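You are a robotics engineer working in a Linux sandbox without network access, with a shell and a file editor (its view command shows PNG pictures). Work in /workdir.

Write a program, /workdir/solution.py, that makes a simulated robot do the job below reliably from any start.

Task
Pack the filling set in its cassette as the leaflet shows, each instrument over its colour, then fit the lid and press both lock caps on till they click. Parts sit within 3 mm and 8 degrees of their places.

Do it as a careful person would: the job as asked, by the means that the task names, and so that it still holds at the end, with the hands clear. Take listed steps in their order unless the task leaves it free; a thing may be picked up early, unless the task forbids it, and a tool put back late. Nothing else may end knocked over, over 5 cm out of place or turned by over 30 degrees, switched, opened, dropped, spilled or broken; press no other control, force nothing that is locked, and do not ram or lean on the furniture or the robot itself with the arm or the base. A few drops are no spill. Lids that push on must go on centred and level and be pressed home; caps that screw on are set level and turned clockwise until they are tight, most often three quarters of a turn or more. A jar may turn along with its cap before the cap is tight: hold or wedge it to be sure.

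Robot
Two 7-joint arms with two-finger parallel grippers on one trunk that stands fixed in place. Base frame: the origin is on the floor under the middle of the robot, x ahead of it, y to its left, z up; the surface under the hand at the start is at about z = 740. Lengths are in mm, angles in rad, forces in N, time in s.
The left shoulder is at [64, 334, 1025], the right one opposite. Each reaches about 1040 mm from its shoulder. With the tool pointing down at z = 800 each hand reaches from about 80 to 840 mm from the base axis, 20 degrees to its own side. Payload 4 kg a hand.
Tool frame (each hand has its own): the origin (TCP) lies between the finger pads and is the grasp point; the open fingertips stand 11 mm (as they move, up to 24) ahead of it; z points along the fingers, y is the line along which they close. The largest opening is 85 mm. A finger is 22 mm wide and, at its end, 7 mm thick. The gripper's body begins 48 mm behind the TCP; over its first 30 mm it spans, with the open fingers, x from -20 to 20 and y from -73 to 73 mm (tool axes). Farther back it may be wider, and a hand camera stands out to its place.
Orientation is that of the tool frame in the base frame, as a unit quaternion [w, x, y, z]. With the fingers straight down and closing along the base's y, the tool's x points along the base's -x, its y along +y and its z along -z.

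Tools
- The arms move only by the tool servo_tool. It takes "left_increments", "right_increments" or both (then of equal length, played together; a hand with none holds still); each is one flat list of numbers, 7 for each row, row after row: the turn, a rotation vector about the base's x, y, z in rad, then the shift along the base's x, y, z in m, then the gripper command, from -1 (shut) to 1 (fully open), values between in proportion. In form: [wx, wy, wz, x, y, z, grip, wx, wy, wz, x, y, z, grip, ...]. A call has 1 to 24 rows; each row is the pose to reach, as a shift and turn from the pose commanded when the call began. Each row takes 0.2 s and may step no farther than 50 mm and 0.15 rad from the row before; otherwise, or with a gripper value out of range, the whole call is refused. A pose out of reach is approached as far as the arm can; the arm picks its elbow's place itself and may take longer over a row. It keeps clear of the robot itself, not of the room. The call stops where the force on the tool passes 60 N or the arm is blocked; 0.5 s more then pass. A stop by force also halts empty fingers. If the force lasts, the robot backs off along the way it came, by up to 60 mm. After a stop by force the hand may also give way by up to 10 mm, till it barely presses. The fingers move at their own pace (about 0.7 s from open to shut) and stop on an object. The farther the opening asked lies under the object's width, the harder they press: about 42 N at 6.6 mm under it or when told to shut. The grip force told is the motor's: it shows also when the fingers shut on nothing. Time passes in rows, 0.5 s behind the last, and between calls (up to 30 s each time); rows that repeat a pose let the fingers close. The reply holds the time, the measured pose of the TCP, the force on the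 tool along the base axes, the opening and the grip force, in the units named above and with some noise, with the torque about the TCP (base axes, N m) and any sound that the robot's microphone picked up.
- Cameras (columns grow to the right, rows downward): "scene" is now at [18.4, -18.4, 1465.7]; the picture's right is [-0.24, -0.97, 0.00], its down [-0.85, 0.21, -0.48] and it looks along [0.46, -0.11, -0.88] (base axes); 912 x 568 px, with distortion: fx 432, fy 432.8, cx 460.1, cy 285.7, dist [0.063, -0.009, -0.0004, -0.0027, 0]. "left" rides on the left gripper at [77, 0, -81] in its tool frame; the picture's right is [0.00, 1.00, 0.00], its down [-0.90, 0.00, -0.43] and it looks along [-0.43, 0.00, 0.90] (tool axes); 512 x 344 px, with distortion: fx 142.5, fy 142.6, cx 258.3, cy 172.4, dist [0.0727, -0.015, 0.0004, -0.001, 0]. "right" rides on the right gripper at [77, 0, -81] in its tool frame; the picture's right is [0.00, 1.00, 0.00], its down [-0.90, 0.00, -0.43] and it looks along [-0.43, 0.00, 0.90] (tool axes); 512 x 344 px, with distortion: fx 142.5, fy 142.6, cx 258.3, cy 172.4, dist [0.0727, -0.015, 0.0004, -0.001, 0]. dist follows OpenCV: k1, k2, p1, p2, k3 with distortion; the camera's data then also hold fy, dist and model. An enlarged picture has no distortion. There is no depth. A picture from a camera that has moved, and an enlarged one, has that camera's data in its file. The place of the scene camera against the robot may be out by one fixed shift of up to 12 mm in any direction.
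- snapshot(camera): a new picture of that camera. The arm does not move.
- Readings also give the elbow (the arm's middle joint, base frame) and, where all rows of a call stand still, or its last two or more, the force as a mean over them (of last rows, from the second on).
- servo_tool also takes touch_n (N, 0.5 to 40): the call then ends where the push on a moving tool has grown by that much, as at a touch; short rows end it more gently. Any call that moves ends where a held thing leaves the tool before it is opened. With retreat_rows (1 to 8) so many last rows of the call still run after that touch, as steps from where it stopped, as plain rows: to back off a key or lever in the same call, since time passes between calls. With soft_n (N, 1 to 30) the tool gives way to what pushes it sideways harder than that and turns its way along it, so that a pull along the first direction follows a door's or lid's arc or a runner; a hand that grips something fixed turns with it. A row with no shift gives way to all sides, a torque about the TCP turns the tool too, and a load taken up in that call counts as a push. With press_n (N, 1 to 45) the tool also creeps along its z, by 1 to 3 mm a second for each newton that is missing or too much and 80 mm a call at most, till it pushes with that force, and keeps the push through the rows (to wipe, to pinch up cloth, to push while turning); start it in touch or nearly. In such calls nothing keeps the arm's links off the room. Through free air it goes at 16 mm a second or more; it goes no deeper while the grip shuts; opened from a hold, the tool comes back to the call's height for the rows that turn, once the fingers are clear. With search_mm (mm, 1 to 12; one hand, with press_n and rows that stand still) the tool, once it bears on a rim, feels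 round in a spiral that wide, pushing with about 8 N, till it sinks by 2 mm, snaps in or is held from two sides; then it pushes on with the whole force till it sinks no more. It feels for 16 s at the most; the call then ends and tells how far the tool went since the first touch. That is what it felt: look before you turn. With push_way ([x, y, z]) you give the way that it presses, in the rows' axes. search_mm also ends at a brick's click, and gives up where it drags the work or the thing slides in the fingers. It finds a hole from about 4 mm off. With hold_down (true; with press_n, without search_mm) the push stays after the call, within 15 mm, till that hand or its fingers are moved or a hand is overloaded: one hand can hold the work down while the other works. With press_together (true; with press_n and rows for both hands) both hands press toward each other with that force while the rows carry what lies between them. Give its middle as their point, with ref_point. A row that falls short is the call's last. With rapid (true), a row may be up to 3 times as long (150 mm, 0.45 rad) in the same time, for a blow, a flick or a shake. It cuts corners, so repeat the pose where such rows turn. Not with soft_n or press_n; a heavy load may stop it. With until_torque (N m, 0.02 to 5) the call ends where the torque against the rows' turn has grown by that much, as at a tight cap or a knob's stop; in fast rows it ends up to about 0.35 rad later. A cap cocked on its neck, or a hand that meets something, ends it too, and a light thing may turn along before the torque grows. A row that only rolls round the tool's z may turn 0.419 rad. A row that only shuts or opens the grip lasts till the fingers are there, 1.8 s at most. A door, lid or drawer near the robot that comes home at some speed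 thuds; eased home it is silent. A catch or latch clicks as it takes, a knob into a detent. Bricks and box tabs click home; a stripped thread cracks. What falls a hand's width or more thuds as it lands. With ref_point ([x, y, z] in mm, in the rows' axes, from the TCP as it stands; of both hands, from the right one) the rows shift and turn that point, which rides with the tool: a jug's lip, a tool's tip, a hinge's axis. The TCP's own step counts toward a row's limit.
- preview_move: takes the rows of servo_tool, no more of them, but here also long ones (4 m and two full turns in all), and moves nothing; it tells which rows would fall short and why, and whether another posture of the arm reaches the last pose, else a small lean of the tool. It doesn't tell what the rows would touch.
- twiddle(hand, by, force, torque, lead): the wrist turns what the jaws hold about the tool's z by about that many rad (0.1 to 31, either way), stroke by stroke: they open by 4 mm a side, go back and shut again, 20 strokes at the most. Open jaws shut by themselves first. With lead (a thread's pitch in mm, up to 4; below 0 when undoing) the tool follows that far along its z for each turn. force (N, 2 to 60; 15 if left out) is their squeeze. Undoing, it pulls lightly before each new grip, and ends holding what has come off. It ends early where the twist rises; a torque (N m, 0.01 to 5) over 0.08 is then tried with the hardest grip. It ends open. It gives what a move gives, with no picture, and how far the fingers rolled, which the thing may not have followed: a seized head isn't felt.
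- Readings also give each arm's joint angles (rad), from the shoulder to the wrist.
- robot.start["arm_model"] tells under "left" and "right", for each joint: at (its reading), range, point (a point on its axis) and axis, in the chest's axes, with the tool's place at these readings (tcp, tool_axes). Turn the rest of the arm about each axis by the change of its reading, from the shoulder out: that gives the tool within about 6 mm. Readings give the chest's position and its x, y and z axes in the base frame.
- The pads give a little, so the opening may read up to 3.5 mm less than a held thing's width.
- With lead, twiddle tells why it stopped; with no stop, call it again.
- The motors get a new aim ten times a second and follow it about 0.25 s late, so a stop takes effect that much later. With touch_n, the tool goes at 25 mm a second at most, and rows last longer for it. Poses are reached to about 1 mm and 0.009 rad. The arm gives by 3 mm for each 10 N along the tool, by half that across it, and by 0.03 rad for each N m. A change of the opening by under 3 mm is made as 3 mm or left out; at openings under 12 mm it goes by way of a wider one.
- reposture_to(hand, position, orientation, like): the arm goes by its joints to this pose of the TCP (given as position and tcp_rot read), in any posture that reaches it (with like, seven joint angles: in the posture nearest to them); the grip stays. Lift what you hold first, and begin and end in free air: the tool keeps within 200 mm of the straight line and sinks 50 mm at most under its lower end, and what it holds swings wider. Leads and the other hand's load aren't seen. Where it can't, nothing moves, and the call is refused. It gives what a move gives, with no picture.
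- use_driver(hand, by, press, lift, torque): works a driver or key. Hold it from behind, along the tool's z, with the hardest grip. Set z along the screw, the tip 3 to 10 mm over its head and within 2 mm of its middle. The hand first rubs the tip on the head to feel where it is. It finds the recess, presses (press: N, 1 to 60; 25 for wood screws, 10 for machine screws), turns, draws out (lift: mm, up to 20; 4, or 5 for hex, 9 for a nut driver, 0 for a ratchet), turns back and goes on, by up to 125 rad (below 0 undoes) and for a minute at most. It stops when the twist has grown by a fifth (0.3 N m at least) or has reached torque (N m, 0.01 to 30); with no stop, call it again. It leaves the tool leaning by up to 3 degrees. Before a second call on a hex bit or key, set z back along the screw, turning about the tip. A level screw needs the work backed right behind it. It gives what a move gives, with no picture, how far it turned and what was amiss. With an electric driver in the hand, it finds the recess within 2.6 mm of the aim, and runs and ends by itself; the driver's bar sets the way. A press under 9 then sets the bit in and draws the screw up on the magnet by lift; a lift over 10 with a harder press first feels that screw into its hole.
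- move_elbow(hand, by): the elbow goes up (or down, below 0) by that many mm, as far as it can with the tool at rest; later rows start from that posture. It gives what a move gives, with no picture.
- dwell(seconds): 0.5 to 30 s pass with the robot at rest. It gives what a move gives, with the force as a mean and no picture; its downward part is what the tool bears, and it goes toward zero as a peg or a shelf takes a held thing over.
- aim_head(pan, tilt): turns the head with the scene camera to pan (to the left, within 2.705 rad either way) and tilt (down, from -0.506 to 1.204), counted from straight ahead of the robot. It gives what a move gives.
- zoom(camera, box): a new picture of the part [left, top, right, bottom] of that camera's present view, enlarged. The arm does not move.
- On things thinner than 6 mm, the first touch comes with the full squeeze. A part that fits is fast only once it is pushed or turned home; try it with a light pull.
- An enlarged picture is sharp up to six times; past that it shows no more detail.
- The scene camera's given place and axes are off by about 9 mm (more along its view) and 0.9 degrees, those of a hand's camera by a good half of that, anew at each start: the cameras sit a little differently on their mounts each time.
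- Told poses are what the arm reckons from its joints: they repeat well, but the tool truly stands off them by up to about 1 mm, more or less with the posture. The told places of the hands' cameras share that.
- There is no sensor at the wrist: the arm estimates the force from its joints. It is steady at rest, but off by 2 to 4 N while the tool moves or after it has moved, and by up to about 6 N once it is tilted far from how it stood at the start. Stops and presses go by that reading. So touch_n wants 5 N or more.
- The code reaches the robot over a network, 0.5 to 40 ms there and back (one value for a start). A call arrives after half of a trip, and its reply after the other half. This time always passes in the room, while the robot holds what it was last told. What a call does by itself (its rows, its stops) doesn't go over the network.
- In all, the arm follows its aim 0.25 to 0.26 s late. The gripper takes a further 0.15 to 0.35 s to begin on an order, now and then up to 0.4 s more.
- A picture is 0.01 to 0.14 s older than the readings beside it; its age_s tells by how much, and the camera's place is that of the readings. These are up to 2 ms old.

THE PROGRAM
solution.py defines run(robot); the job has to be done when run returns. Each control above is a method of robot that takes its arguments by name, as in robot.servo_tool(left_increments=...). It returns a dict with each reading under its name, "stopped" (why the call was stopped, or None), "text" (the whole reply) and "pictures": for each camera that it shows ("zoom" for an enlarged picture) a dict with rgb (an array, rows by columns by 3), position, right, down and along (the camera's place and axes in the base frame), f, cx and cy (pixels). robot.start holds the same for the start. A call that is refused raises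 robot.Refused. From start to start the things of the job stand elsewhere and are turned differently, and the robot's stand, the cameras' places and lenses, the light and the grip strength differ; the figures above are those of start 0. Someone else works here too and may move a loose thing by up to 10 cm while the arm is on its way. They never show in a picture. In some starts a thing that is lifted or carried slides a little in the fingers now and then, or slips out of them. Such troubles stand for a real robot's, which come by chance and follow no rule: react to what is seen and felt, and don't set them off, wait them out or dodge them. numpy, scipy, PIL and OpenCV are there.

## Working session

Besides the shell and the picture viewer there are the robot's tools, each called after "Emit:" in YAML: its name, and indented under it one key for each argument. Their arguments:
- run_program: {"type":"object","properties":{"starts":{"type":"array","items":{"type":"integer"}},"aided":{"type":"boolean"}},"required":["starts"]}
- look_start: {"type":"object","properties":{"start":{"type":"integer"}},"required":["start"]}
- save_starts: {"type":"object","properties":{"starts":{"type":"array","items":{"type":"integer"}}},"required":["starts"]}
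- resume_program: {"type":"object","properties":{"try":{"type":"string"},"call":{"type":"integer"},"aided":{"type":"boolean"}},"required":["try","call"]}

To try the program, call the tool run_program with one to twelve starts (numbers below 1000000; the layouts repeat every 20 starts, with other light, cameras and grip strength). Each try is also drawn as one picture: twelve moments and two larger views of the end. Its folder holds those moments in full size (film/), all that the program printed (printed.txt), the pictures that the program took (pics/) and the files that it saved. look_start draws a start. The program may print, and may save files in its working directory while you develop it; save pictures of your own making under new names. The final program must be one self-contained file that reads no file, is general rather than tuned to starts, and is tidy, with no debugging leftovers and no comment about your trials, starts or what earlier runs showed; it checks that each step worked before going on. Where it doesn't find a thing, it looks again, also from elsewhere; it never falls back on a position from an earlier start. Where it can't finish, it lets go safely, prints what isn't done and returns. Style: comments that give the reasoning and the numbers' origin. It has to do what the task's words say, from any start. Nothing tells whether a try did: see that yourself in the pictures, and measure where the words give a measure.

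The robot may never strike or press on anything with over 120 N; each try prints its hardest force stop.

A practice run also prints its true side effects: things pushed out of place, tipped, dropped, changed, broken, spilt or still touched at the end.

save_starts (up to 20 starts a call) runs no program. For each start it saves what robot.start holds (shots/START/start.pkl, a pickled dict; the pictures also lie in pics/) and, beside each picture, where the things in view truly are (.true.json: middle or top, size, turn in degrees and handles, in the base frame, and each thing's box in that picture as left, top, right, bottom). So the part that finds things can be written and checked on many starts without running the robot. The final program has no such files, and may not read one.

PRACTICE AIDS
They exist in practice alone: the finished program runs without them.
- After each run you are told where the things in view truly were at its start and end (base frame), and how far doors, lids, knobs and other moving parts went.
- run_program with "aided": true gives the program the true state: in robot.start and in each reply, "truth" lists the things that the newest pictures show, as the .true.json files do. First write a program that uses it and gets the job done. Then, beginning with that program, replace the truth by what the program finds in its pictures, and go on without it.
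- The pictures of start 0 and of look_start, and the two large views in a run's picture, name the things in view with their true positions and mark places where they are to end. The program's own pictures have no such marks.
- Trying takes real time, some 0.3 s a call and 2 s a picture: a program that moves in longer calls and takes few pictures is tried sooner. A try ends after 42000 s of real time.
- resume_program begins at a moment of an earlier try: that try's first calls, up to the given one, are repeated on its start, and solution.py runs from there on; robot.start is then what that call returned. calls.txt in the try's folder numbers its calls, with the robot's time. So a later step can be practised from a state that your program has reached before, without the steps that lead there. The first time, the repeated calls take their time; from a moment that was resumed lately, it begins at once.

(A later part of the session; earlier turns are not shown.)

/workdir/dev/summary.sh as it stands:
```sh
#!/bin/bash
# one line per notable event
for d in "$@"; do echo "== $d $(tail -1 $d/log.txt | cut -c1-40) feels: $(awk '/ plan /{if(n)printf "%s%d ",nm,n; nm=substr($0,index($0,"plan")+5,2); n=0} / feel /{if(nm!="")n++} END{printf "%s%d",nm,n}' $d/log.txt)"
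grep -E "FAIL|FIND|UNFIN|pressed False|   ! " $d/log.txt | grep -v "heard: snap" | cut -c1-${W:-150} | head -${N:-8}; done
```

Emit:
run_program:
  starts: [179,157,148,154,141,199]
  aided: false

```text
start 179: the program ran to its end; ended at 804 s after 702 calls; force stops 0; side effects: none; picture: runs/028_start179/film.png
truly, at the start (base frame, mm): small bur holder middle [541.0, -100.0, 762.0], turned -90.0 degrees; small steel pot middle [653.0, -189.0, 762.0], turned 66.0 degrees; indicator card middle [491.0, -100.0, 762.0], turned -90.0 degrees; notched rack middle [538.0, 20.0, 759.0], turned 0.0 degrees; notched rack middle [488.0, 20.0, 759.0], turned 0.0 degrees; red handled mirror middle [561.0, -291.0, 763.0], turned -90.0 degrees; orange handled probe middle [651.0, -290.0, 763.0], turned -90.0 degrees; yellow handled probe middle [740.0, -289.0, 763.0], turned -90.0 degrees; green handled excavator middle [516.0, -277.0, 763.0], turned -90.0 degrees; blue handled plugger middle [696.0, -277.0, 763.0], turned -90.0 degrees; purple handled burnisher middle [606.0, -277.0, 763.0], turned -90.0 degrees; slotted steel lid middle [646.0, 226.0, 760.0], turned 179.0 degrees; lock cap middle [490.0, 257.0, 757.0], turned -130.0 degrees; lock cap middle [479.0, 184.0, 757.0], turned -136.0 degrees; work board middle [616.0, -35.0, 751.0], turned -90.0 degrees; filling set cassette middle [674.0, -35.0, 771.0], turned -90.0 degrees
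truly, at the end (base frame, mm): small bur holder middle [751.0, 21.0, 765.0], turned -89.0 degrees; small steel pot middle [751.0, -98.0, 765.0], turned 5.0 degrees; indicator card middle [751.0, -41.0, 765.0], turned -90.0 degrees; notched rack middle [659.0, -77.0, 762.0], turned -90.0 degrees; notched rack middle [659.0, 7.0, 762.0], turned -90.0 degrees; red handled mirror middle [599.0, -49.0, 766.0], turned -90.0 degrees; orange handled probe middle [623.0, -48.0, 766.0], turned -90.0 degrees; yellow handled probe middle [645.0, -47.0, 766.0], turned -90.0 degrees; green handled excavator middle [671.0, -34.0, 766.0], turned -90.0 degrees; blue handled plugger middle [695.0, -35.0, 766.0], turned -90.0 degrees; purple handled burnisher middle [719.0, -34.0, 766.0], turned -90.0 degrees; slotted steel lid middle [674.0, -35.0, 790.0], turned 90.0 degrees; lock cap middle [674.0, 76.0, 791.0], turned -158.0 degrees; lock cap middle [674.0, -146.0, 792.0], turned 136.0 degrees; work board middle [616.0, -35.0, 751.0], turned -90.0 degrees
Not done: lock cap

start 157: the program ran to its end; ended at 822 s after 607 calls; force stops 0; side effects: none; picture: runs/028_start157/film.png
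truly, at the start (base frame, mm): small bur holder middle [444.0, -139.0, 762.0], turned 11.0 degrees; small steel pot middle [325.0, 10.0, 751.0], turned 87.0 degrees; indicator card middle [391.0, -100.0, 762.0], turned -90.0 degrees; notched rack middle [438.0, 20.0, 759.0], turned 0.0 degrees; notched rack middle [388.0, 20.0, 759.0], turned 0.0 degrees; red handled mirror middle [461.0, -291.0, 763.0], turned -90.0 degrees; orange handled probe middle [551.0, -290.0, 763.0], turned -90.0 degrees; yellow handled probe middle [640.0, -289.0, 763.0], turned -90.0 degrees; green handled excavator middle [416.0, -277.0, 763.0], turned -90.0 degrees; blue handled plugger middle [596.0, -277.0, 763.0], turned -90.0 degrees; purple handled burnisher middle [506.0, -277.0, 763.0], turned -90.0 degrees; slotted steel lid middle [549.0, 203.0, 760.0], turned 0.0 degrees; lock cap middle [401.0, 248.0, 757.0], turned -26.0 degrees; lock cap middle [402.0, 149.0, 757.0], turned 36.0 degrees; work board middle [516.0, -35.0, 751.0], turned -90.0 degrees; filling set cassette middle [574.0, -35.0, 771.0], turned -90.0 degrees
truly, at the end (base frame, mm): small bur holder middle [652.0, 21.0, 765.0], turned 90.0 degrees; small steel pot middle [652.0, -98.0, 765.0], turned 102.0 degrees; indicator card middle [652.0, -41.0, 765.0], turned -90.0 degrees; notched rack middle [560.0, 7.0, 762.0], turned 90.0 degrees; notched rack middle [560.0, -76.0, 762.0], turned 90.0 degrees; red handled mirror middle [500.0, -49.0, 766.0], turned -90.0 degrees; orange handled probe middle [524.0, -47.0, 766.0], turned -90.0 degrees; yellow handled probe middle [546.0, -46.0, 766.0], turned -90.0 degrees; green handled excavator middle [572.0, -34.0, 766.0], turned -90.0 degrees; blue handled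 plugger middle [596.0, -34.0, 766.0], turned -90.0 degrees; purple handled burnisher middle [620.0, -35.0, 766.0], turned -90.0 degrees; slotted steel lid middle [575.0, -35.0, 790.0], turned -90.0 degrees; lock cap middle [575.0, 77.0, 791.0], turned -61.0 degrees; lock cap middle [575.0, -145.0, 791.0], turned 36.0 degrees; linen tub middle [816.0, 360.0, 782.0], turned -90.0 degrees; orange t-shirt middle [825.0, 370.0, 779.0], its own corners (two of the hem, then the upper outer ends) [[744.0, 375.0, 746.0], [820.0, 393.0, 745.0], [841.0, 272.0, 745.0], [764.0, 443.0, 747.0]], the middle of its top edge [917.0, 318.0, 746.0], 17% lying open
The set is packed and locked.

start 148: the program ran to its end; ended at 654 s after 530 calls; force stops 0; side effects: none; picture: runs/028_start148/film.png
truly, at the start (base frame, mm): small bur holder middle [375.0, -157.0, 762.0], turned -135.0 degrees; small steel pot middle [293.0, -153.0, 756.0], turned -33.0 degrees; indicator card middle [341.0, -150.0, 762.0], turned -90.0 degrees; notched rack middle [388.0, -30.0, 759.0], turned 0.0 degrees; notched rack middle [338.0, -30.0, 759.0], turned 0.0 degrees; red handled mirror middle [411.0, -341.0, 763.0], turned -90.0 degrees; orange handled probe middle [501.0, -340.0, 763.0], turned -90.0 degrees; yellow handled probe middle [590.0, -339.0, 763.0], turned -90.0 degrees; green handled excavator middle [366.0, -327.0, 763.0], turned -90.0 degrees; blue handled plugger middle [546.0, -327.0, 763.0], turned -90.0 degrees; purple handled burnisher middle [456.0, -327.0, 763.0], turned -90.0 degrees; slotted steel lid middle [499.0, 153.0, 760.0], turned 0.0 degrees; lock cap middle [341.0, 171.0, 757.0], turned 101.0 degrees; lock cap middle [351.0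, 122.0, 757.0], turned -63.0 degrees; filling set cassette middle [524.0, -85.0, 771.0], turned -90.0 degrees; leaflet middle [751.0, -69.0, 873.0], turned -88.0 degrees
truly, at the end (base frame, mm): small bur holder middle [602.0, -29.0, 765.0], turned -90.0 degrees; indicator card middle [601.0, -90.0, 765.0], turned -90.0 degrees; notched rack middle [509.0, -126.0, 762.0], turned -90.0 degrees; notched rack middle [509.0, -42.0, 762.0], turned -90.0 degrees; red handled mirror middle [449.0, -98.0, 766.0], turned -90.0 degrees; orange handled probe middle [473.0, -98.0, 766.0], turned -90.0 degrees; yellow handled probe middle [496.0, -97.0, 766.0], turned -90.0 degrees; green handled excavator middle [521.0, -84.0, 766.0], turned -90.0 degrees; blue handled plugger middle [545.0, -85.0, 766.0], turned -90.0 degrees; purple handled burnisher middle [569.0, -84.0, 766.0], turned -90.0 degrees; slotted steel lid middle [524.0, -85.0, 790.0], turned -90.0 degrees; lock cap middle [524.0, 27.0, 791.0], turned 100.0 degrees; lock cap middle [524.0, -195.0, 791.0], turned -93.0 degrees; orange t-shirt middle [775.0, 320.0, 779.0], its own corners (two of the hem, then the upper outer ends) [[694.0, 325.0, 746.0], [770.0, 343.0, 745.0], [791.0, 222.0, 745.0], [714.0, 393.0, 747.0]], the middle of its top edge [867.0, 268.0, 746.0], 17% lying open; linen tub middle [766.0, 310.0, 782.0], turned -90.0 degrees; work board middle [466.0, -85.0, 751.0], turned -90.0 degrees
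The set is packed and locked.

start 154: the program ran to its end; ended at 471 s after 327 calls; force stops 0; side effects: none; picture: runs/028_start154/film.png
truly, at the start (base frame, mm): small bur holder middle [425.0, -53.0, 762.0], turned -5.0 degrees; small steel pot middle [317.0, -135.0, 751.0], turned 82.0 degrees; indicator card middle [391.0, -50.0, 762.0], turned -90.0 degrees; notched rack middle [438.0, 70.0, 759.0], turned 0.0 degrees; notched rack middle [388.0, 70.0, 759.0], turned 0.0 degrees; red handled mirror middle [461.0, -241.0, 763.0], turned -90.0 degrees; orange handled probe middle [551.0, -240.0, 763.0], turned -90.0 degrees; yellow handled probe middle [640.0, -240.0, 763.0], turned -90.0 degrees; green handled excavator middle [416.0, -227.0, 763.0], turned -90.0 degrees; blue handled plugger middle [596.0, -227.0, 763.0], turned -90.0 degrees; purple handled burnisher middle [506.0, -227.0, 763.0], turned -90.0 degrees; slotted steel lid middle [549.0, 253.0, 760.0], turned 0.0 degrees; lock cap middle [405.0, 268.0, 757.0], turned 89.0 degrees; lock cap middle [392.0, 183.0, 757.0], turned 47.0 degrees; filling set cassette middle [574.0, 15.0, 771.0], turned -90.0 degrees; work board middle [516.0, 15.0, 751.0], turned -90.0 degrees
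truly, at the end (base frame, mm): small bur holder middle [425.0, -53.0, 762.0], turned -5.0 degrees; small steel pot middle [344.0, -48.0, 751.0], turned -1.0 degrees; indicator card middle [651.0, 10.0, 765.0], turned -90.0 degrees; notched rack middle [559.0, 58.0, 762.0], turned -90.0 degrees; notched rack middle [559.0, -26.0, 762.0], turned -90.0 degrees; red handled mirror middle [499.0, 1.0, 766.0], turned -90.0 degrees; orange handled probe middle [523.0, 2.0, 766.0], turned -90.0 degrees; yellow handled probe middle [545.0, 3.0, 766.0], turned -90.0 degrees; green handled excavator middle [571.0, 15.0, 766.0], turned -90.0 degrees; blue handled plugger middle [595.0, 15.0, 766.0], turned -90.0 degrees; purple handled burnisher middle [619.0, 15.0, 766.0], turned -90.0 degrees; slotted steel lid middle [549.0, 253.0, 760.0], turned 0.0 degrees; lock cap middle [405.0, 268.0, 757.0], turned 89.0 degrees; lock cap middle [392.0, 183.0, 757.0], turned 47.0 degrees; linen tub middle [816.0, 410.0, 782.0], turned -90.0 degrees; orange t-shirt middle [825.0, 420.0, 779.0], its own corners (two of the hem, then the upper outer ends) [[744.0, 425.0, 746.0], [820.0, 443.0, 745.0], [841.0, 322.0, 745.0], [764.0, 493.0, 747.0]], the middle of its top edge [917.0, 367.0, 746.0], 17% lying open
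Stopped: the pot can't be gripped where it lies
Not done: pot, bur holder, lid, lock cap, lock cap

start 141: the program ran to its end; ended at 658 s after 543 calls; force stops 0; side effects: none; picture: runs/028_start141/film.png
truly, at the start (base frame, mm): small bur holder middle [320.0, 125.0, 762.0], turned 171.0 degrees; small steel pot middle [243.0, 4.0, 756.0], turned 150.0 degrees; indicator card middle [291.0, -100.0, 762.0], turned -90.0 degrees; notched rack middle [338.0, 20.0, 759.0], turned 0.0 degrees; notched rack middle [288.0, 20.0, 759.0], turned 0.0 degrees; red handled mirror middle [361.0, -291.0, 763.0], turned -90.0 degrees; orange handled probe middle [451.0, -290.0, 763.0], turned -90.0 degrees; yellow handled probe middle [540.0, -289.0, 763.0], turned -90.0 degrees; green handled excavator middle [316.0, -277.0, 763.0], turned -90.0 degrees; blue handled plugger middle [496.0, -277.0, 763.0], turned -90.0 degrees; purple handled burnisher middle [406.0, -277.0, 763.0], turned -90.0 degrees; slotted steel lid middle [470.0, 264.0, 760.0], turned -92.0 degrees; lock cap middle [287.0, 264.0, 757.0], turned -105.0 degrees; lock cap middle [281.0, 174.0, 757.0], turned 37.0 degrees; filling set cassette middle [474.0, -35.0, 771.0], turned -90.0 degrees; leaflet middle [702.0, -39.0, 873.0], turned -91.0 degrees
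truly, at the end (base frame, mm): small bur holder middle [551.0, 21.0, 765.0], turned -90.0 degrees; small steel pot middle [550.0, -98.0, 765.0], turned -29.0 degrees; indicator card middle [551.0, -40.0, 765.0], turned -90.0 degrees; notched rack middle [459.0, 8.0, 762.0], turned -90.0 degrees; notched rack middle [458.0, -76.0, 762.0], turned -90.0 degrees; red handled mirror middle [398.0, -48.0, 766.0], turned -90.0 degrees; orange handled probe middle [423.0, -48.0, 766.0], turned -90.0 degrees; yellow handled probe middle [445.0, -47.0, 766.0], turned -90.0 degrees; green handled excavator middle [471.0, -34.0, 766.0], turned -90.0 degrees; blue handled plugger middle [494.0, -35.0, 766.0], turned -90.0 degrees; purple handled burnisher middle [518.0, -35.0, 766.0], turned -90.0 degrees; slotted steel lid middle [473.0, -34.0, 790.0], turned -90.0 degrees; lock cap middle [474.0, 77.0, 791.0], turned -75.0 degrees; lock cap middle [473.0, -145.0, 791.0], turned 98.0 degrees; orange t-shirt middle [725.0, 370.0, 779.0], its own corners (two of the hem, then the upper outer ends) [[644.0, 375.0, 746.0], [720.0, 393.0, 745.0], [741.0, 272.0, 745.0], [664.0, 443.0, 747.0]], the middle of its top edge [817.0, 318.0, 746.0], 17% lying open; linen tub middle [716.0, 360.0, 782.0], turned -90.0 degrees
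The set is packed and locked.

start 199: the program ran to its end; ended at 710 s after 573 calls; force stops 0; side effects: none; picture: runs/028_start199/film.png
truly, at the start (base frame, mm): small bur holder middle [541.0, -100.0, 762.0], turned -90.0 degrees; small steel pot middle [653.0, -189.0, 762.0], turned 66.0 degrees; indicator card middle [491.0, -100.0, 762.0], turned -90.0 degrees; notched rack middle [538.0, 20.0, 759.0], turned 0.0 degrees; notched rack middle [488.0, 20.0, 759.0], turned 0.0 degrees; red handled mirror middle [561.0, -291.0, 763.0], turned -90.0 degrees; orange handled probe middle [651.0, -290.0, 763.0], turned -90.0 degrees; yellow handled probe middle [740.0, -289.0, 763.0], turned -90.0 degrees; green handled excavator middle [516.0, -277.0, 763.0], turned -90.0 degrees; blue handled plugger middle [696.0, -277.0, 763.0], turned -90.0 degrees; purple handled burnisher middle [606.0, -277.0, 763.0], turned -90.0 degrees; slotted steel lid middle [646.0, 226.0, 760.0], turned 179.0 degrees; lock cap middle [490.0, 257.0, 757.0], turned -130.0 degrees; lock cap middle [479.0, 184.0, 757.0], turned -136.0 degrees; work board middle [616.0, -35.0, 751.0], turned -90.0 degrees; filling set cassette middle [674.0, -35.0, 771.0], turned -90.0 degrees
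truly, at the end (base frame, mm): small bur holder middle [752.0, 22.0, 765.0], turned -90.0 degrees; small steel pot middle [752.0, -98.0, 765.0], turned 1.0 degrees; indicator card middle [751.0, -41.0, 765.0], turned -90.0 degrees; notched rack middle [659.0, 7.0, 762.0], turned -90.0 degrees; notched rack middle [660.0, -76.0, 762.0], turned -90.0 degrees; red handled mirror middle [599.0, -49.0, 766.0], turned -90.0 degrees; orange handled probe middle [623.0, -48.0, 766.0], turned -90.0 degrees; yellow handled probe middle [646.0, -47.0, 766.0], turned -90.0 degrees; green handled excavator middle [671.0, -36.0, 766.0], turned -89.0 degrees; blue handled plugger middle [695.0, -35.0, 766.0], turned -90.0 degrees; purple handled burnisher middle [719.0, -34.0, 766.0], turned -90.0 degrees; slotted steel lid middle [675.0, -34.0, 790.0], turned 90.0 degrees; lock cap middle [675.0, -145.0, 791.0], turned 140.0 degrees; lock cap middle [674.0, 77.0, 792.0], turned -137.0 degrees; work board middle [616.0, -35.0, 751.0], turned -90.0 degrees
The set is packed and locked.
```

```bash
cd /workdir; N=5 dev/summary.sh runs/028_*; echo; awk '/packed lid/{f=1} f' runs/028_start179/log.txt | grep -v "follow\|inhand" | cut -c1-150 | tail -32; echo; awk '/packed lid/{f=1} f' runs/028_start199/log.txt | grep -v "follow\|inhand"| cut -c1-150 | tail -24
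```

```text
== runs/028_start141 [ 543  658.2] end 1408s feels: no1 no1 re1 or1 ye1 gr1 bl1 pu1 ca3 po5 bu1 li1 lo3 lo3
[  94  161.9] FIND pot (-224.5,38.4,-5.0|-179.5 t32) []
== runs/028_start148 [ 530  654.0] end 1360s feels: no1 no1 re1 or1 ye1 gr1 bl1 pu1 ca2 po1 po1 bu1 li1 lo3 lo3
== runs/028_start154 [ 327  471.4] end 1122s feels: no1 no1 re1 or1 ye1 gr1 bl1 pu1 ca2 po0
[ 313  427.8] TAKE FAILED pot
[ 324  444.5] FIND pot (-227.2,-52.1,1.0|-92.9 t90) []
== runs/028_start157 [ 607  821.9] end 1654s feels: no1 no1 re1 or1 ye1 gr1 bl1 pu1 ca2 po1 po1 po1 bu1 bu1 li1 lo3 lo3
[ 108  204.6] FIND pot (-237.0,44.8,1.0|177.8 t90) []
== runs/028_start179 [ 702  804.1] end 1592s feels: no1 no22 no1 re1 or1 ye1 gr1 bl1 pu3 ca2 po1 bu1 li1 lo5 lo3
[ 113  180.5]    ! servo_tool stopped in row 6 (right hand): the held thing left the tool; the commanded pose is now the measured one ['stopped in row
[ 113  180.5]    MOVE FAILED [ 0.81  0.02 -0.01] [-0.06  0.06  0.07] [0.499, 0.803, -0.339, 1.382, 0.286, 1.007, 0.679]
[ 113  180.5] LOWER FAILED notched rack 0.0
[ 120  186.7] FIND notched rack (-184.7,56.1,0.0|90.1 t0) []
[ 269  326.6] LOWER FAILED notched rack 11.6
== runs/028_start199 [ 573  710.4] end 1433s feels: no1 no1 re1 or1 ye1 gr7 bl1 pu1 ca4 po1 bu1 li1 lo3 lo3
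[ 355  457.1]    ! servo_tool stopped in row 5 (right hand): the held thing left the tool; the commanded pose is now the measured one ['stopped in row
[ 355  457.1]    MOVE FAILED [0.58 0.12 0.63] [-0.13 -0.21 -0.03] [0.01, 0.801, -0.202, 1.384, -0.082, 0.801, 0.96]
[ 355  457.1] LOWER FAILED pot 0.0
[ 366  475.3] FIND pot (-23.4,-154.5,0.0|0.0 t0) []
[ 399  516.9]    ! servo_tool stopped in row 4 (right hand): the held thing left the tool; the commanded pose is now the measured one ['stopped in row

[ 584  685.1] packed lid (0.1,0.1,30.0|-90.0 t0)
[ 585  685.1] plan lock cap left (-195.7,218.1,0.0|-120.0 t0) (0.0,-111.0,35.0|150.0 t0) w 18 lean 15 15
[ 593  697.6]    grip 0 17.6 27.9
[ 598  704.5]      held (0.0,-111.0,60.8|150.0 t0) [   0.  -111.    65.8] 17.6 []
[ 605  710.1]    feel 4.06 off [-0.01 -0.24] lag 2.06 F [-0.4, 1.0, 2.9] w 17.6
[ 607  712.7]    grip 21.5 21.6 0.1
[ 610  715.1] packed lock cap (-0.4,-110.3,35.0|-0.0 t0)
[ 620  728.8]    feel -1.00 off [0.87 0.08] lag 3.0 F [1.5, -1.2, 5.7] w 0.0
[ 634  740.0]    feel -1.10 off [0.37 0.18] lag 2.9 F [1.7, -0.6, 6.6] w 0.0
[ 635  741.1] pressed False
[ 643  747.6]    feel -1.00 off [ 0.97 -0.22] lag 3.0 F [2.2, -1.5, 4.2] w 0.0
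[ 657  758.8]    feel -0.90 off [0.57 0.08] lag 3.1 F [2.0, -0.6, 6.3] w 0.0
[ 658  759.9] pressed False
[ 660  762.9] plan lock cap left (-184.2,291.2,0.0|0.0 t0) (0.0,111.0,35.0|-30.0 t0) w 18 lean 0 0
[ 666  770.1]    grip 0 18.0 27.8
[ 670  775.1]      held (0.0,111.5,59.9|-29.9 t0) [  0.  111.5  64.9] 18.0 []
[ 677  780.8]    feel 4.30 off [0.07 0.14] lag 2.3 F [-1.9, 0.5, 4.9] w 18.0
[ 679  783.0]    grip 21.5 22.0 0.0
[ 682  785.4] packed lock cap (-0.8,111.1,35.0|0.0 t0)
[ 689  791.4]    feel -0.80 off [ 0.29 -0.39] lag 1.2 F [0.4, -0.8, 2.8] w 0.0
[ 694  795.0]    ! servo_tool None ['heard: snap']
[ 699  799.3]    feel -2.10 off [ 0.29 -0.19] lag 1.9 F [-0.7, -0.4, 3.3] w 0.0
[ 700  800.5] pressed True
[ 702  804.1] end 1592s

[ 473  604.8] packed lid (0.1,0.2,30.0|-90.1 t0)
[ 474  604.8] plan lock cap left (-183.0,292.1,0.0|-120.0 t0) (0.0,-111.0,35.0|150.0 t0) w 18 lean 15 15
[ 482  617.3]    grip 0 17.6 21.8
[ 487  624.4]      held (0.5,-111.2,60.4|149.8 t0) [   0.5 -111.2   65.4] 17.6 []
[ 494  630.3]    feel 4.62 off [ 0.24 -0.71] lag 2.62 F [-0.9, 1.0, 1.6] w 17.6
[ 496  632.6]    grip 21.5 22.0 0.0
[ 499  635.1] packed lock cap (-0.4,-111.4,35.0|-0.0 t0)
[ 509  647.3]    feel -1.00 off [ 0.39 -0.05] lag 3.0 F [-1.0, 0.0, 4.8] w 0.0
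[ 518  654.0]    ! servo_tool None ['heard: snap']
[ 523  658.9]    feel -1.90 off [-0.01  0.45] lag 2.1 F [-0.2, -0.9, 4.2] w 0.0
[ 524  660.0] pressed True
[ 526  663.2] plan lock cap left (-194.5,218.9,0.0|-30.0 t0) (0.0,111.0,35.0|-30.0 t0) w 18 lean 0 0
[ 532  670.8]    grip 0 17.6 22.0
[ 536  675.8]      held (-0.1,110.5,59.8|-30.1 t0) [ -0.1 110.5  64.8] 17.6 []
[ 543  681.6]    feel 4.30 off [-0.19 -0.1 ] lag 2.3 F [-0.7, -0.4, 2.3] w 17.6
[ 545  683.9]    grip 21.5 21.6 0.0
[ 548  686.3] packed lock cap (-0.3,111.1,35.0|0.0 t0)
[ 556  693.2]    feel -1.50 off [ 0.4  -0.67] lag 2.5 F [0.0, 1.8, 3.7] w 0.0
[ 570  705.5]    feel -1.30 off [0.1  0.13] lag 2.7 F [-0.3, 0.3, 4.2] w 0.0
[ 571  706.7] pressed True
[ 573  710.4] end 1433s
```

```bash
cd /workdir; awk '/packed card/{f=1} f' runs/028_start154/log.txt | cut -c1-220 | tail -30; grep -h "pot" runs/028_start154/log.txt | head -12 | cut -c1-200; ls runs/028_start154 | tail -22 | tr '\n' ' '
```

```text
[ 306  396.3] packed card (77.4,-5.1,2.5|-90.3 t0)
[ 309  422.3] plan pot left (-244.9,-150.6,1.0|-3.9 t90) (-198.0,5.9,11.0|-90.0 t90) w 22 lean 0 0
[ 312  426.5]    follow #54 0.15 (-244.9,-150.6,1.0|-3.9 t90) -> (-241.3,-157.9,1.0|-2.7 t90)
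[ 313  427.8] TAKE FAILED pot
[ 320  437.1] inspect [-259.   -149.67    0.  ] () right
[ 320  437.1]    spot #56 pot ['0.45(-239.1,-63.8,1.0|169.5 t90)', '0.40(-83.7,-79.7,13.5|93.1 t90)']
[ 324  444.5] inspect [-225.21  -66.32    1.  ] (np.float64(42.06135435222376),) right
[ 324  444.5]    spot #58 pot ['0.60(-227.2,-52.1,1.0|87.1 t90)', '0.26(-234.7,-65.8,11.0|-174.4 t90)']
[ 324  444.5] FIND pot (-227.2,-52.1,1.0|-92.9 t90) []
[ 327  471.4] end 1122s
[  77  116.1]    spot #17 red instrument ['0.87(-112.9,-242.2,13.0|-90.1 t0)', '0.31(-114.3,-219.0,4.7|-90.2 t0)']
[  77  116.1]    spot #17 orange instrument ['0.84(-23.1,-241.8,13.0|-90.1 t0)', '0.54(-23.1,-228.3,13.0|-90.2 t0)']
[  77  116.1]    spot #17 orange instrument ['0.87(-22.9,-241.9,13.0|-90.0 t0)']
[  77  116.1]    spot #17 yellow instrument ['0.82(67.1,-241.9,13.0|-90.0 t0)', '0.55(67.1,-229.2,13.0|-90.1 t0)']
[  77  116.1]    spot #17 yellow instrument ['0.87(67.1,-241.8,13.0|-89.9 t0)']
[  77  116.1]    spot #17 green instrument ['0.63(-158.4,-241.9,13.0|-90.2 t0)', '0.43(-158.4,-225.6,13.0|-90.4 t0)']
[  77  116.1]    spot #17 green instrument ['0.65(-158.2,-241.9,13.0|-90.0 t0)']
[  77  116.1]    spot #17 blue instrument ['0.61(22.0,-241.9,13.0|-90.2 t0)', '0.44(22.0,-216.1,13.0|-90.0 t0)']
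[  77  116.1]    spot #17 blue instrument ['0.79(22.1,-241.7,13.0|-90.0 t0)', '0.00(-68.0,-241.9,13.0|-90.0 t0)']
[  77  116.1]    spot #17 purple instrument ['0.78(-68.0,-241.9,13.0|-90.0 t0)']
[  77  116.1]    spot #17 bur holder ['0.74(-149.2,-68.0,0.0|-5.1 t0)', '0.43(-163.3,-66.9,0.0|-4.0 t0)']
[  77  116.1]    spot #17 lid ['0.91(-24.8,238.0,0.0|0.1 t0)', '0.73(-36.8,237.9,0.0|0.0 t0)']
055_inspect.pkl 056_inspect.pkl 057_inspect.pkl 058_inspect.pkl calls.txt film film.png log.txt pics printed.txt solution.py state_104.pkl state_130.pkl state_157.pkl state_182.pkl state_207.pkl state_232.pkl state_257.pkl state_282.pkl state_306.pkl state_324.pkl state_77.pkl 
```

```bash
cd /workdir; sed -n '618,636p' runs/028_start179/calls.txt | cut -c1-260; echo; grep -h -A2 -B1 "heard: snap" runs/02[68]*/log.txt runs/019*/log.txt | grep -v "^--" | cut -c1-100 | awk '/feel/{printf "%s %s lag%s | ", $2=="" ? "" : $2, $5, $(NF-7)} /snap/{printf "SNAP@%s | ", $2} /pressed/{print ""}'; grep -h -B1 -A2 "heard: snap" runs/026_start143/log.txt | cut -c1-120
```

```text
618 727.2 s servo_tool
619 728.1 s servo_tool
620 728.8 s servo_tool
621 729.5 s servo_tool
622 730.2 s servo_tool
623 731.0 s servo_tool
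624 731.7 s servo_tool
625 732.4 s servo_tool
626 733.1 s servo_tool
627 733.8 s servo_tool
628 734.5 s servo_tool
629 735.2 s servo_tool
630 737.1 s servo_tool
631 737.9 s servo_tool
632 738.6 s servo_tool
633 739.3 s servo_tool
634 740.0 s servo_tool
635 741.1 s servo_tool
636 742.2 s servo_tool

594 -1.00 laglag | SNAP@602 | 607 -2.00 laglag | 
641 -0.70 laglag | SNAP@650 | 655 -2.10 laglag | 
824 -1.10 laglag | SNAP@831 | 836 -2.20 laglag | 
870 -1.00 laglag | SNAP@877 | 882 -2.10 laglag | 
510 -1.10 laglag | SNAP@517 | 522 -2.30 laglag | 
555 -0.80 laglag | SNAP@559 | 564 -2.10 laglag | 
483 -1.10 laglag | SNAP@487 | 492 -2.10 laglag | 
528 -1.00 laglag | SNAP@535 | 540 -2.00 laglag | 
470 -0.60 laglag | SNAP@477 | 482 -1.90 laglag | 
517 -1.30 laglag | SNAP@522 | 527 -2.30 laglag | 
544 -1.20 laglag | SNAP@552 | 557 -2.10 laglag | 
590 -1.10 laglag | SNAP@599 | 604 -2.10 laglag | 
689 -0.80 laglag | SNAP@694 | 699 -2.10 laglag | 
509 -1.00 laglag | SNAP@518 | 523 -1.90 laglag | 
456 -1.10 laglag | SNAP@462 | 467 -2.20 laglag | 
501 -0.80 laglag | SNAP@508 | 513 -2.10 laglag | 
476 -1.00 laglag | SNAP@484 | 489 -2.10 laglag | 
522 -0.80 laglag | SNAP@529 | 534 -2.20 laglag | 
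586 -1.20 laglag | SNAP@593 | 598 -2.40 laglag | 
629 -0.70 laglag | SNAP@635 | 640 -2.10 laglag | 
628 -0.80 laglag | SNAP@636 | 641 -2.10 laglag | 
673 -0.90 laglag | SNAP@680 | 685 -1.80 laglag | 
[ 594  676.1]    feel -1.00 off [0.08 0.03] lag 3.0 F [-2.7, 0.5, 8.9] w 0.0
[ 602  682.0]    ! servo_tool None ['heard: snap']
[ 607  686.8]    feel -2.00 off [ 0.18 -0.07] lag 2.0 F [-3.3, 0.3, 6.7] w 0.0
[ 608  687.9] pressed True
--
[ 641  722.4]    feel -0.70 off [ 0.49 -0.18] lag 1.3 F [-0.1, -1.5, -1.3] w 0.0
[ 650  729.0]    ! servo_tool None ['heard: snap']
[ 655  733.8]    feel -2.10 off [ 0.39 -0.28] lag 1.9 F [-1.8, 0.9, 2.9] w 0.0
[ 656  735.0] pressed True
```

```bash
cd /workdir; cat > solution.py <<'E'
import numpy as np
def run(robot):
    print(robot.start['right_position'], robot.start['right_wrist_force'])
    for k in range(16):
        r = robot.servo_tool(right_increments=[0,0,0,0,0,-0.002,-1])
        print(2*k+2, r['right_position'], r['right_wrist_force'], r['stopped'], 'snap' in r['text'])
        if 'snap' in r['text'] or r['stopped']: break
    robot.servo_tool(right_increments=[0,0,0,0,0,0.03,-1,0,0,0,0,0,0.06,-1])
E
```

```text
(no output)
```

Emit:
resume_program:
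  try: "028_start179"
  call: 620

```text
start 179: the program ran to its end; ended at 736 s after 10 calls; force stops 0; side effects: none; picture: runs/029_start179/film.png
truly, at the start (base frame, mm): small bur holder middle [541.0, -100.0, 762.0], turned -90.0 degrees; small steel pot middle [653.0, -189.0, 762.0], turned 66.0 degrees; indicator card middle [491.0, -100.0, 762.0], turned -90.0 degrees; notched rack middle [538.0, 20.0, 759.0], turned 0.0 degrees; notched rack middle [488.0, 20.0, 759.0], turned 0.0 degrees; red handled mirror middle [561.0, -291.0, 763.0], turned -90.0 degrees; orange handled probe middle [651.0, -290.0, 763.0], turned -90.0 degrees; yellow handled probe middle [740.0, -289.0, 763.0], turned -90.0 degrees; green handled excavator middle [516.0, -277.0, 763.0], turned -90.0 degrees; blue handled plugger middle [696.0, -277.0, 763.0], turned -90.0 degrees; purple handled burnisher middle [606.0, -277.0, 763.0], turned -90.0 degrees; slotted steel lid middle [646.0, 226.0, 760.0], turned 179.0 degrees; lock cap middle [490.0, 257.0, 757.0], turned -130.0 degrees; lock cap middle [479.0, 184.0, 757.0], turned -136.0 degrees; work board middle [616.0, -35.0, 751.0], turned -90.0 degrees; filling set cassette middle [674.0, -35.0, 771.0], turned -90.0 degrees
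truly, at the end (base frame, mm): small bur holder middle [751.0, 21.0, 765.0], turned -90.0 degrees; small steel pot middle [751.0, -98.0, 765.0], turned 5.0 degrees; indicator card middle [751.0, -41.0, 765.0], turned -90.0 degrees; notched rack middle [659.0, -77.0, 762.0], turned -90.0 degrees; notched rack middle [659.0, 7.0, 762.0], turned -90.0 degrees; red handled mirror middle [599.0, -49.0, 766.0], turned -90.0 degrees; orange handled probe middle [623.0, -48.0, 766.0], turned -90.0 degrees; yellow handled probe middle [645.0, -47.0, 766.0], turned -90.0 degrees; green handled excavator middle [671.0, -35.0, 766.0], turned -90.0 degrees; blue handled plugger middle [695.0, -35.0, 766.0], turned -90.0 degrees; purple handled burnisher middle [718.0, -34.0, 766.0], turned -90.0 degrees; slotted steel lid middle [674.0, -35.0, 790.0], turned 90.0 degrees; lock cap middle [490.0, 257.0, 757.0], turned -130.0 degrees; lock cap middle [674.0, -146.0, 791.0], turned 136.0 degrees; filling set cassette middle [674.0, -35.0, 771.0], turned -90.0 degrees; work board middle [616.0, -35.0, 751.0], turned -90.0 degrees
[674.0, -146.0, 823.4] [1.5, -1.2, 5.7]
2 [674.0, -146.0, 823.4] [1.8, -1.2, 7.9] None False
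4 [674.1, -146.1, 823.3] [1.0, -1.4, 10.7] None False
6 [674.1, -146.1, 823.2] [-0.3, -1.9, 13.5] None False
8 [674.2, -146.1, 823.2] [-0.9, -2.1, 15.0] None False
10 [674.2, -146.1, 823.1] [-1.9, -2.3, 17.7] None False
12 [674.3, -146.1, 823.1] [-3.0, -2.6, 20.7] None False
14 [674.4, -146.2, 823.0] [-4.6, -2.9, 23.5] None False
16 [674.7, -146.5, 822.7] [-5.4, -3.2, 26.2] None False
18 [674.5, -146.3, 821.8] [-7.5, -3.5, 28.4] None True
```

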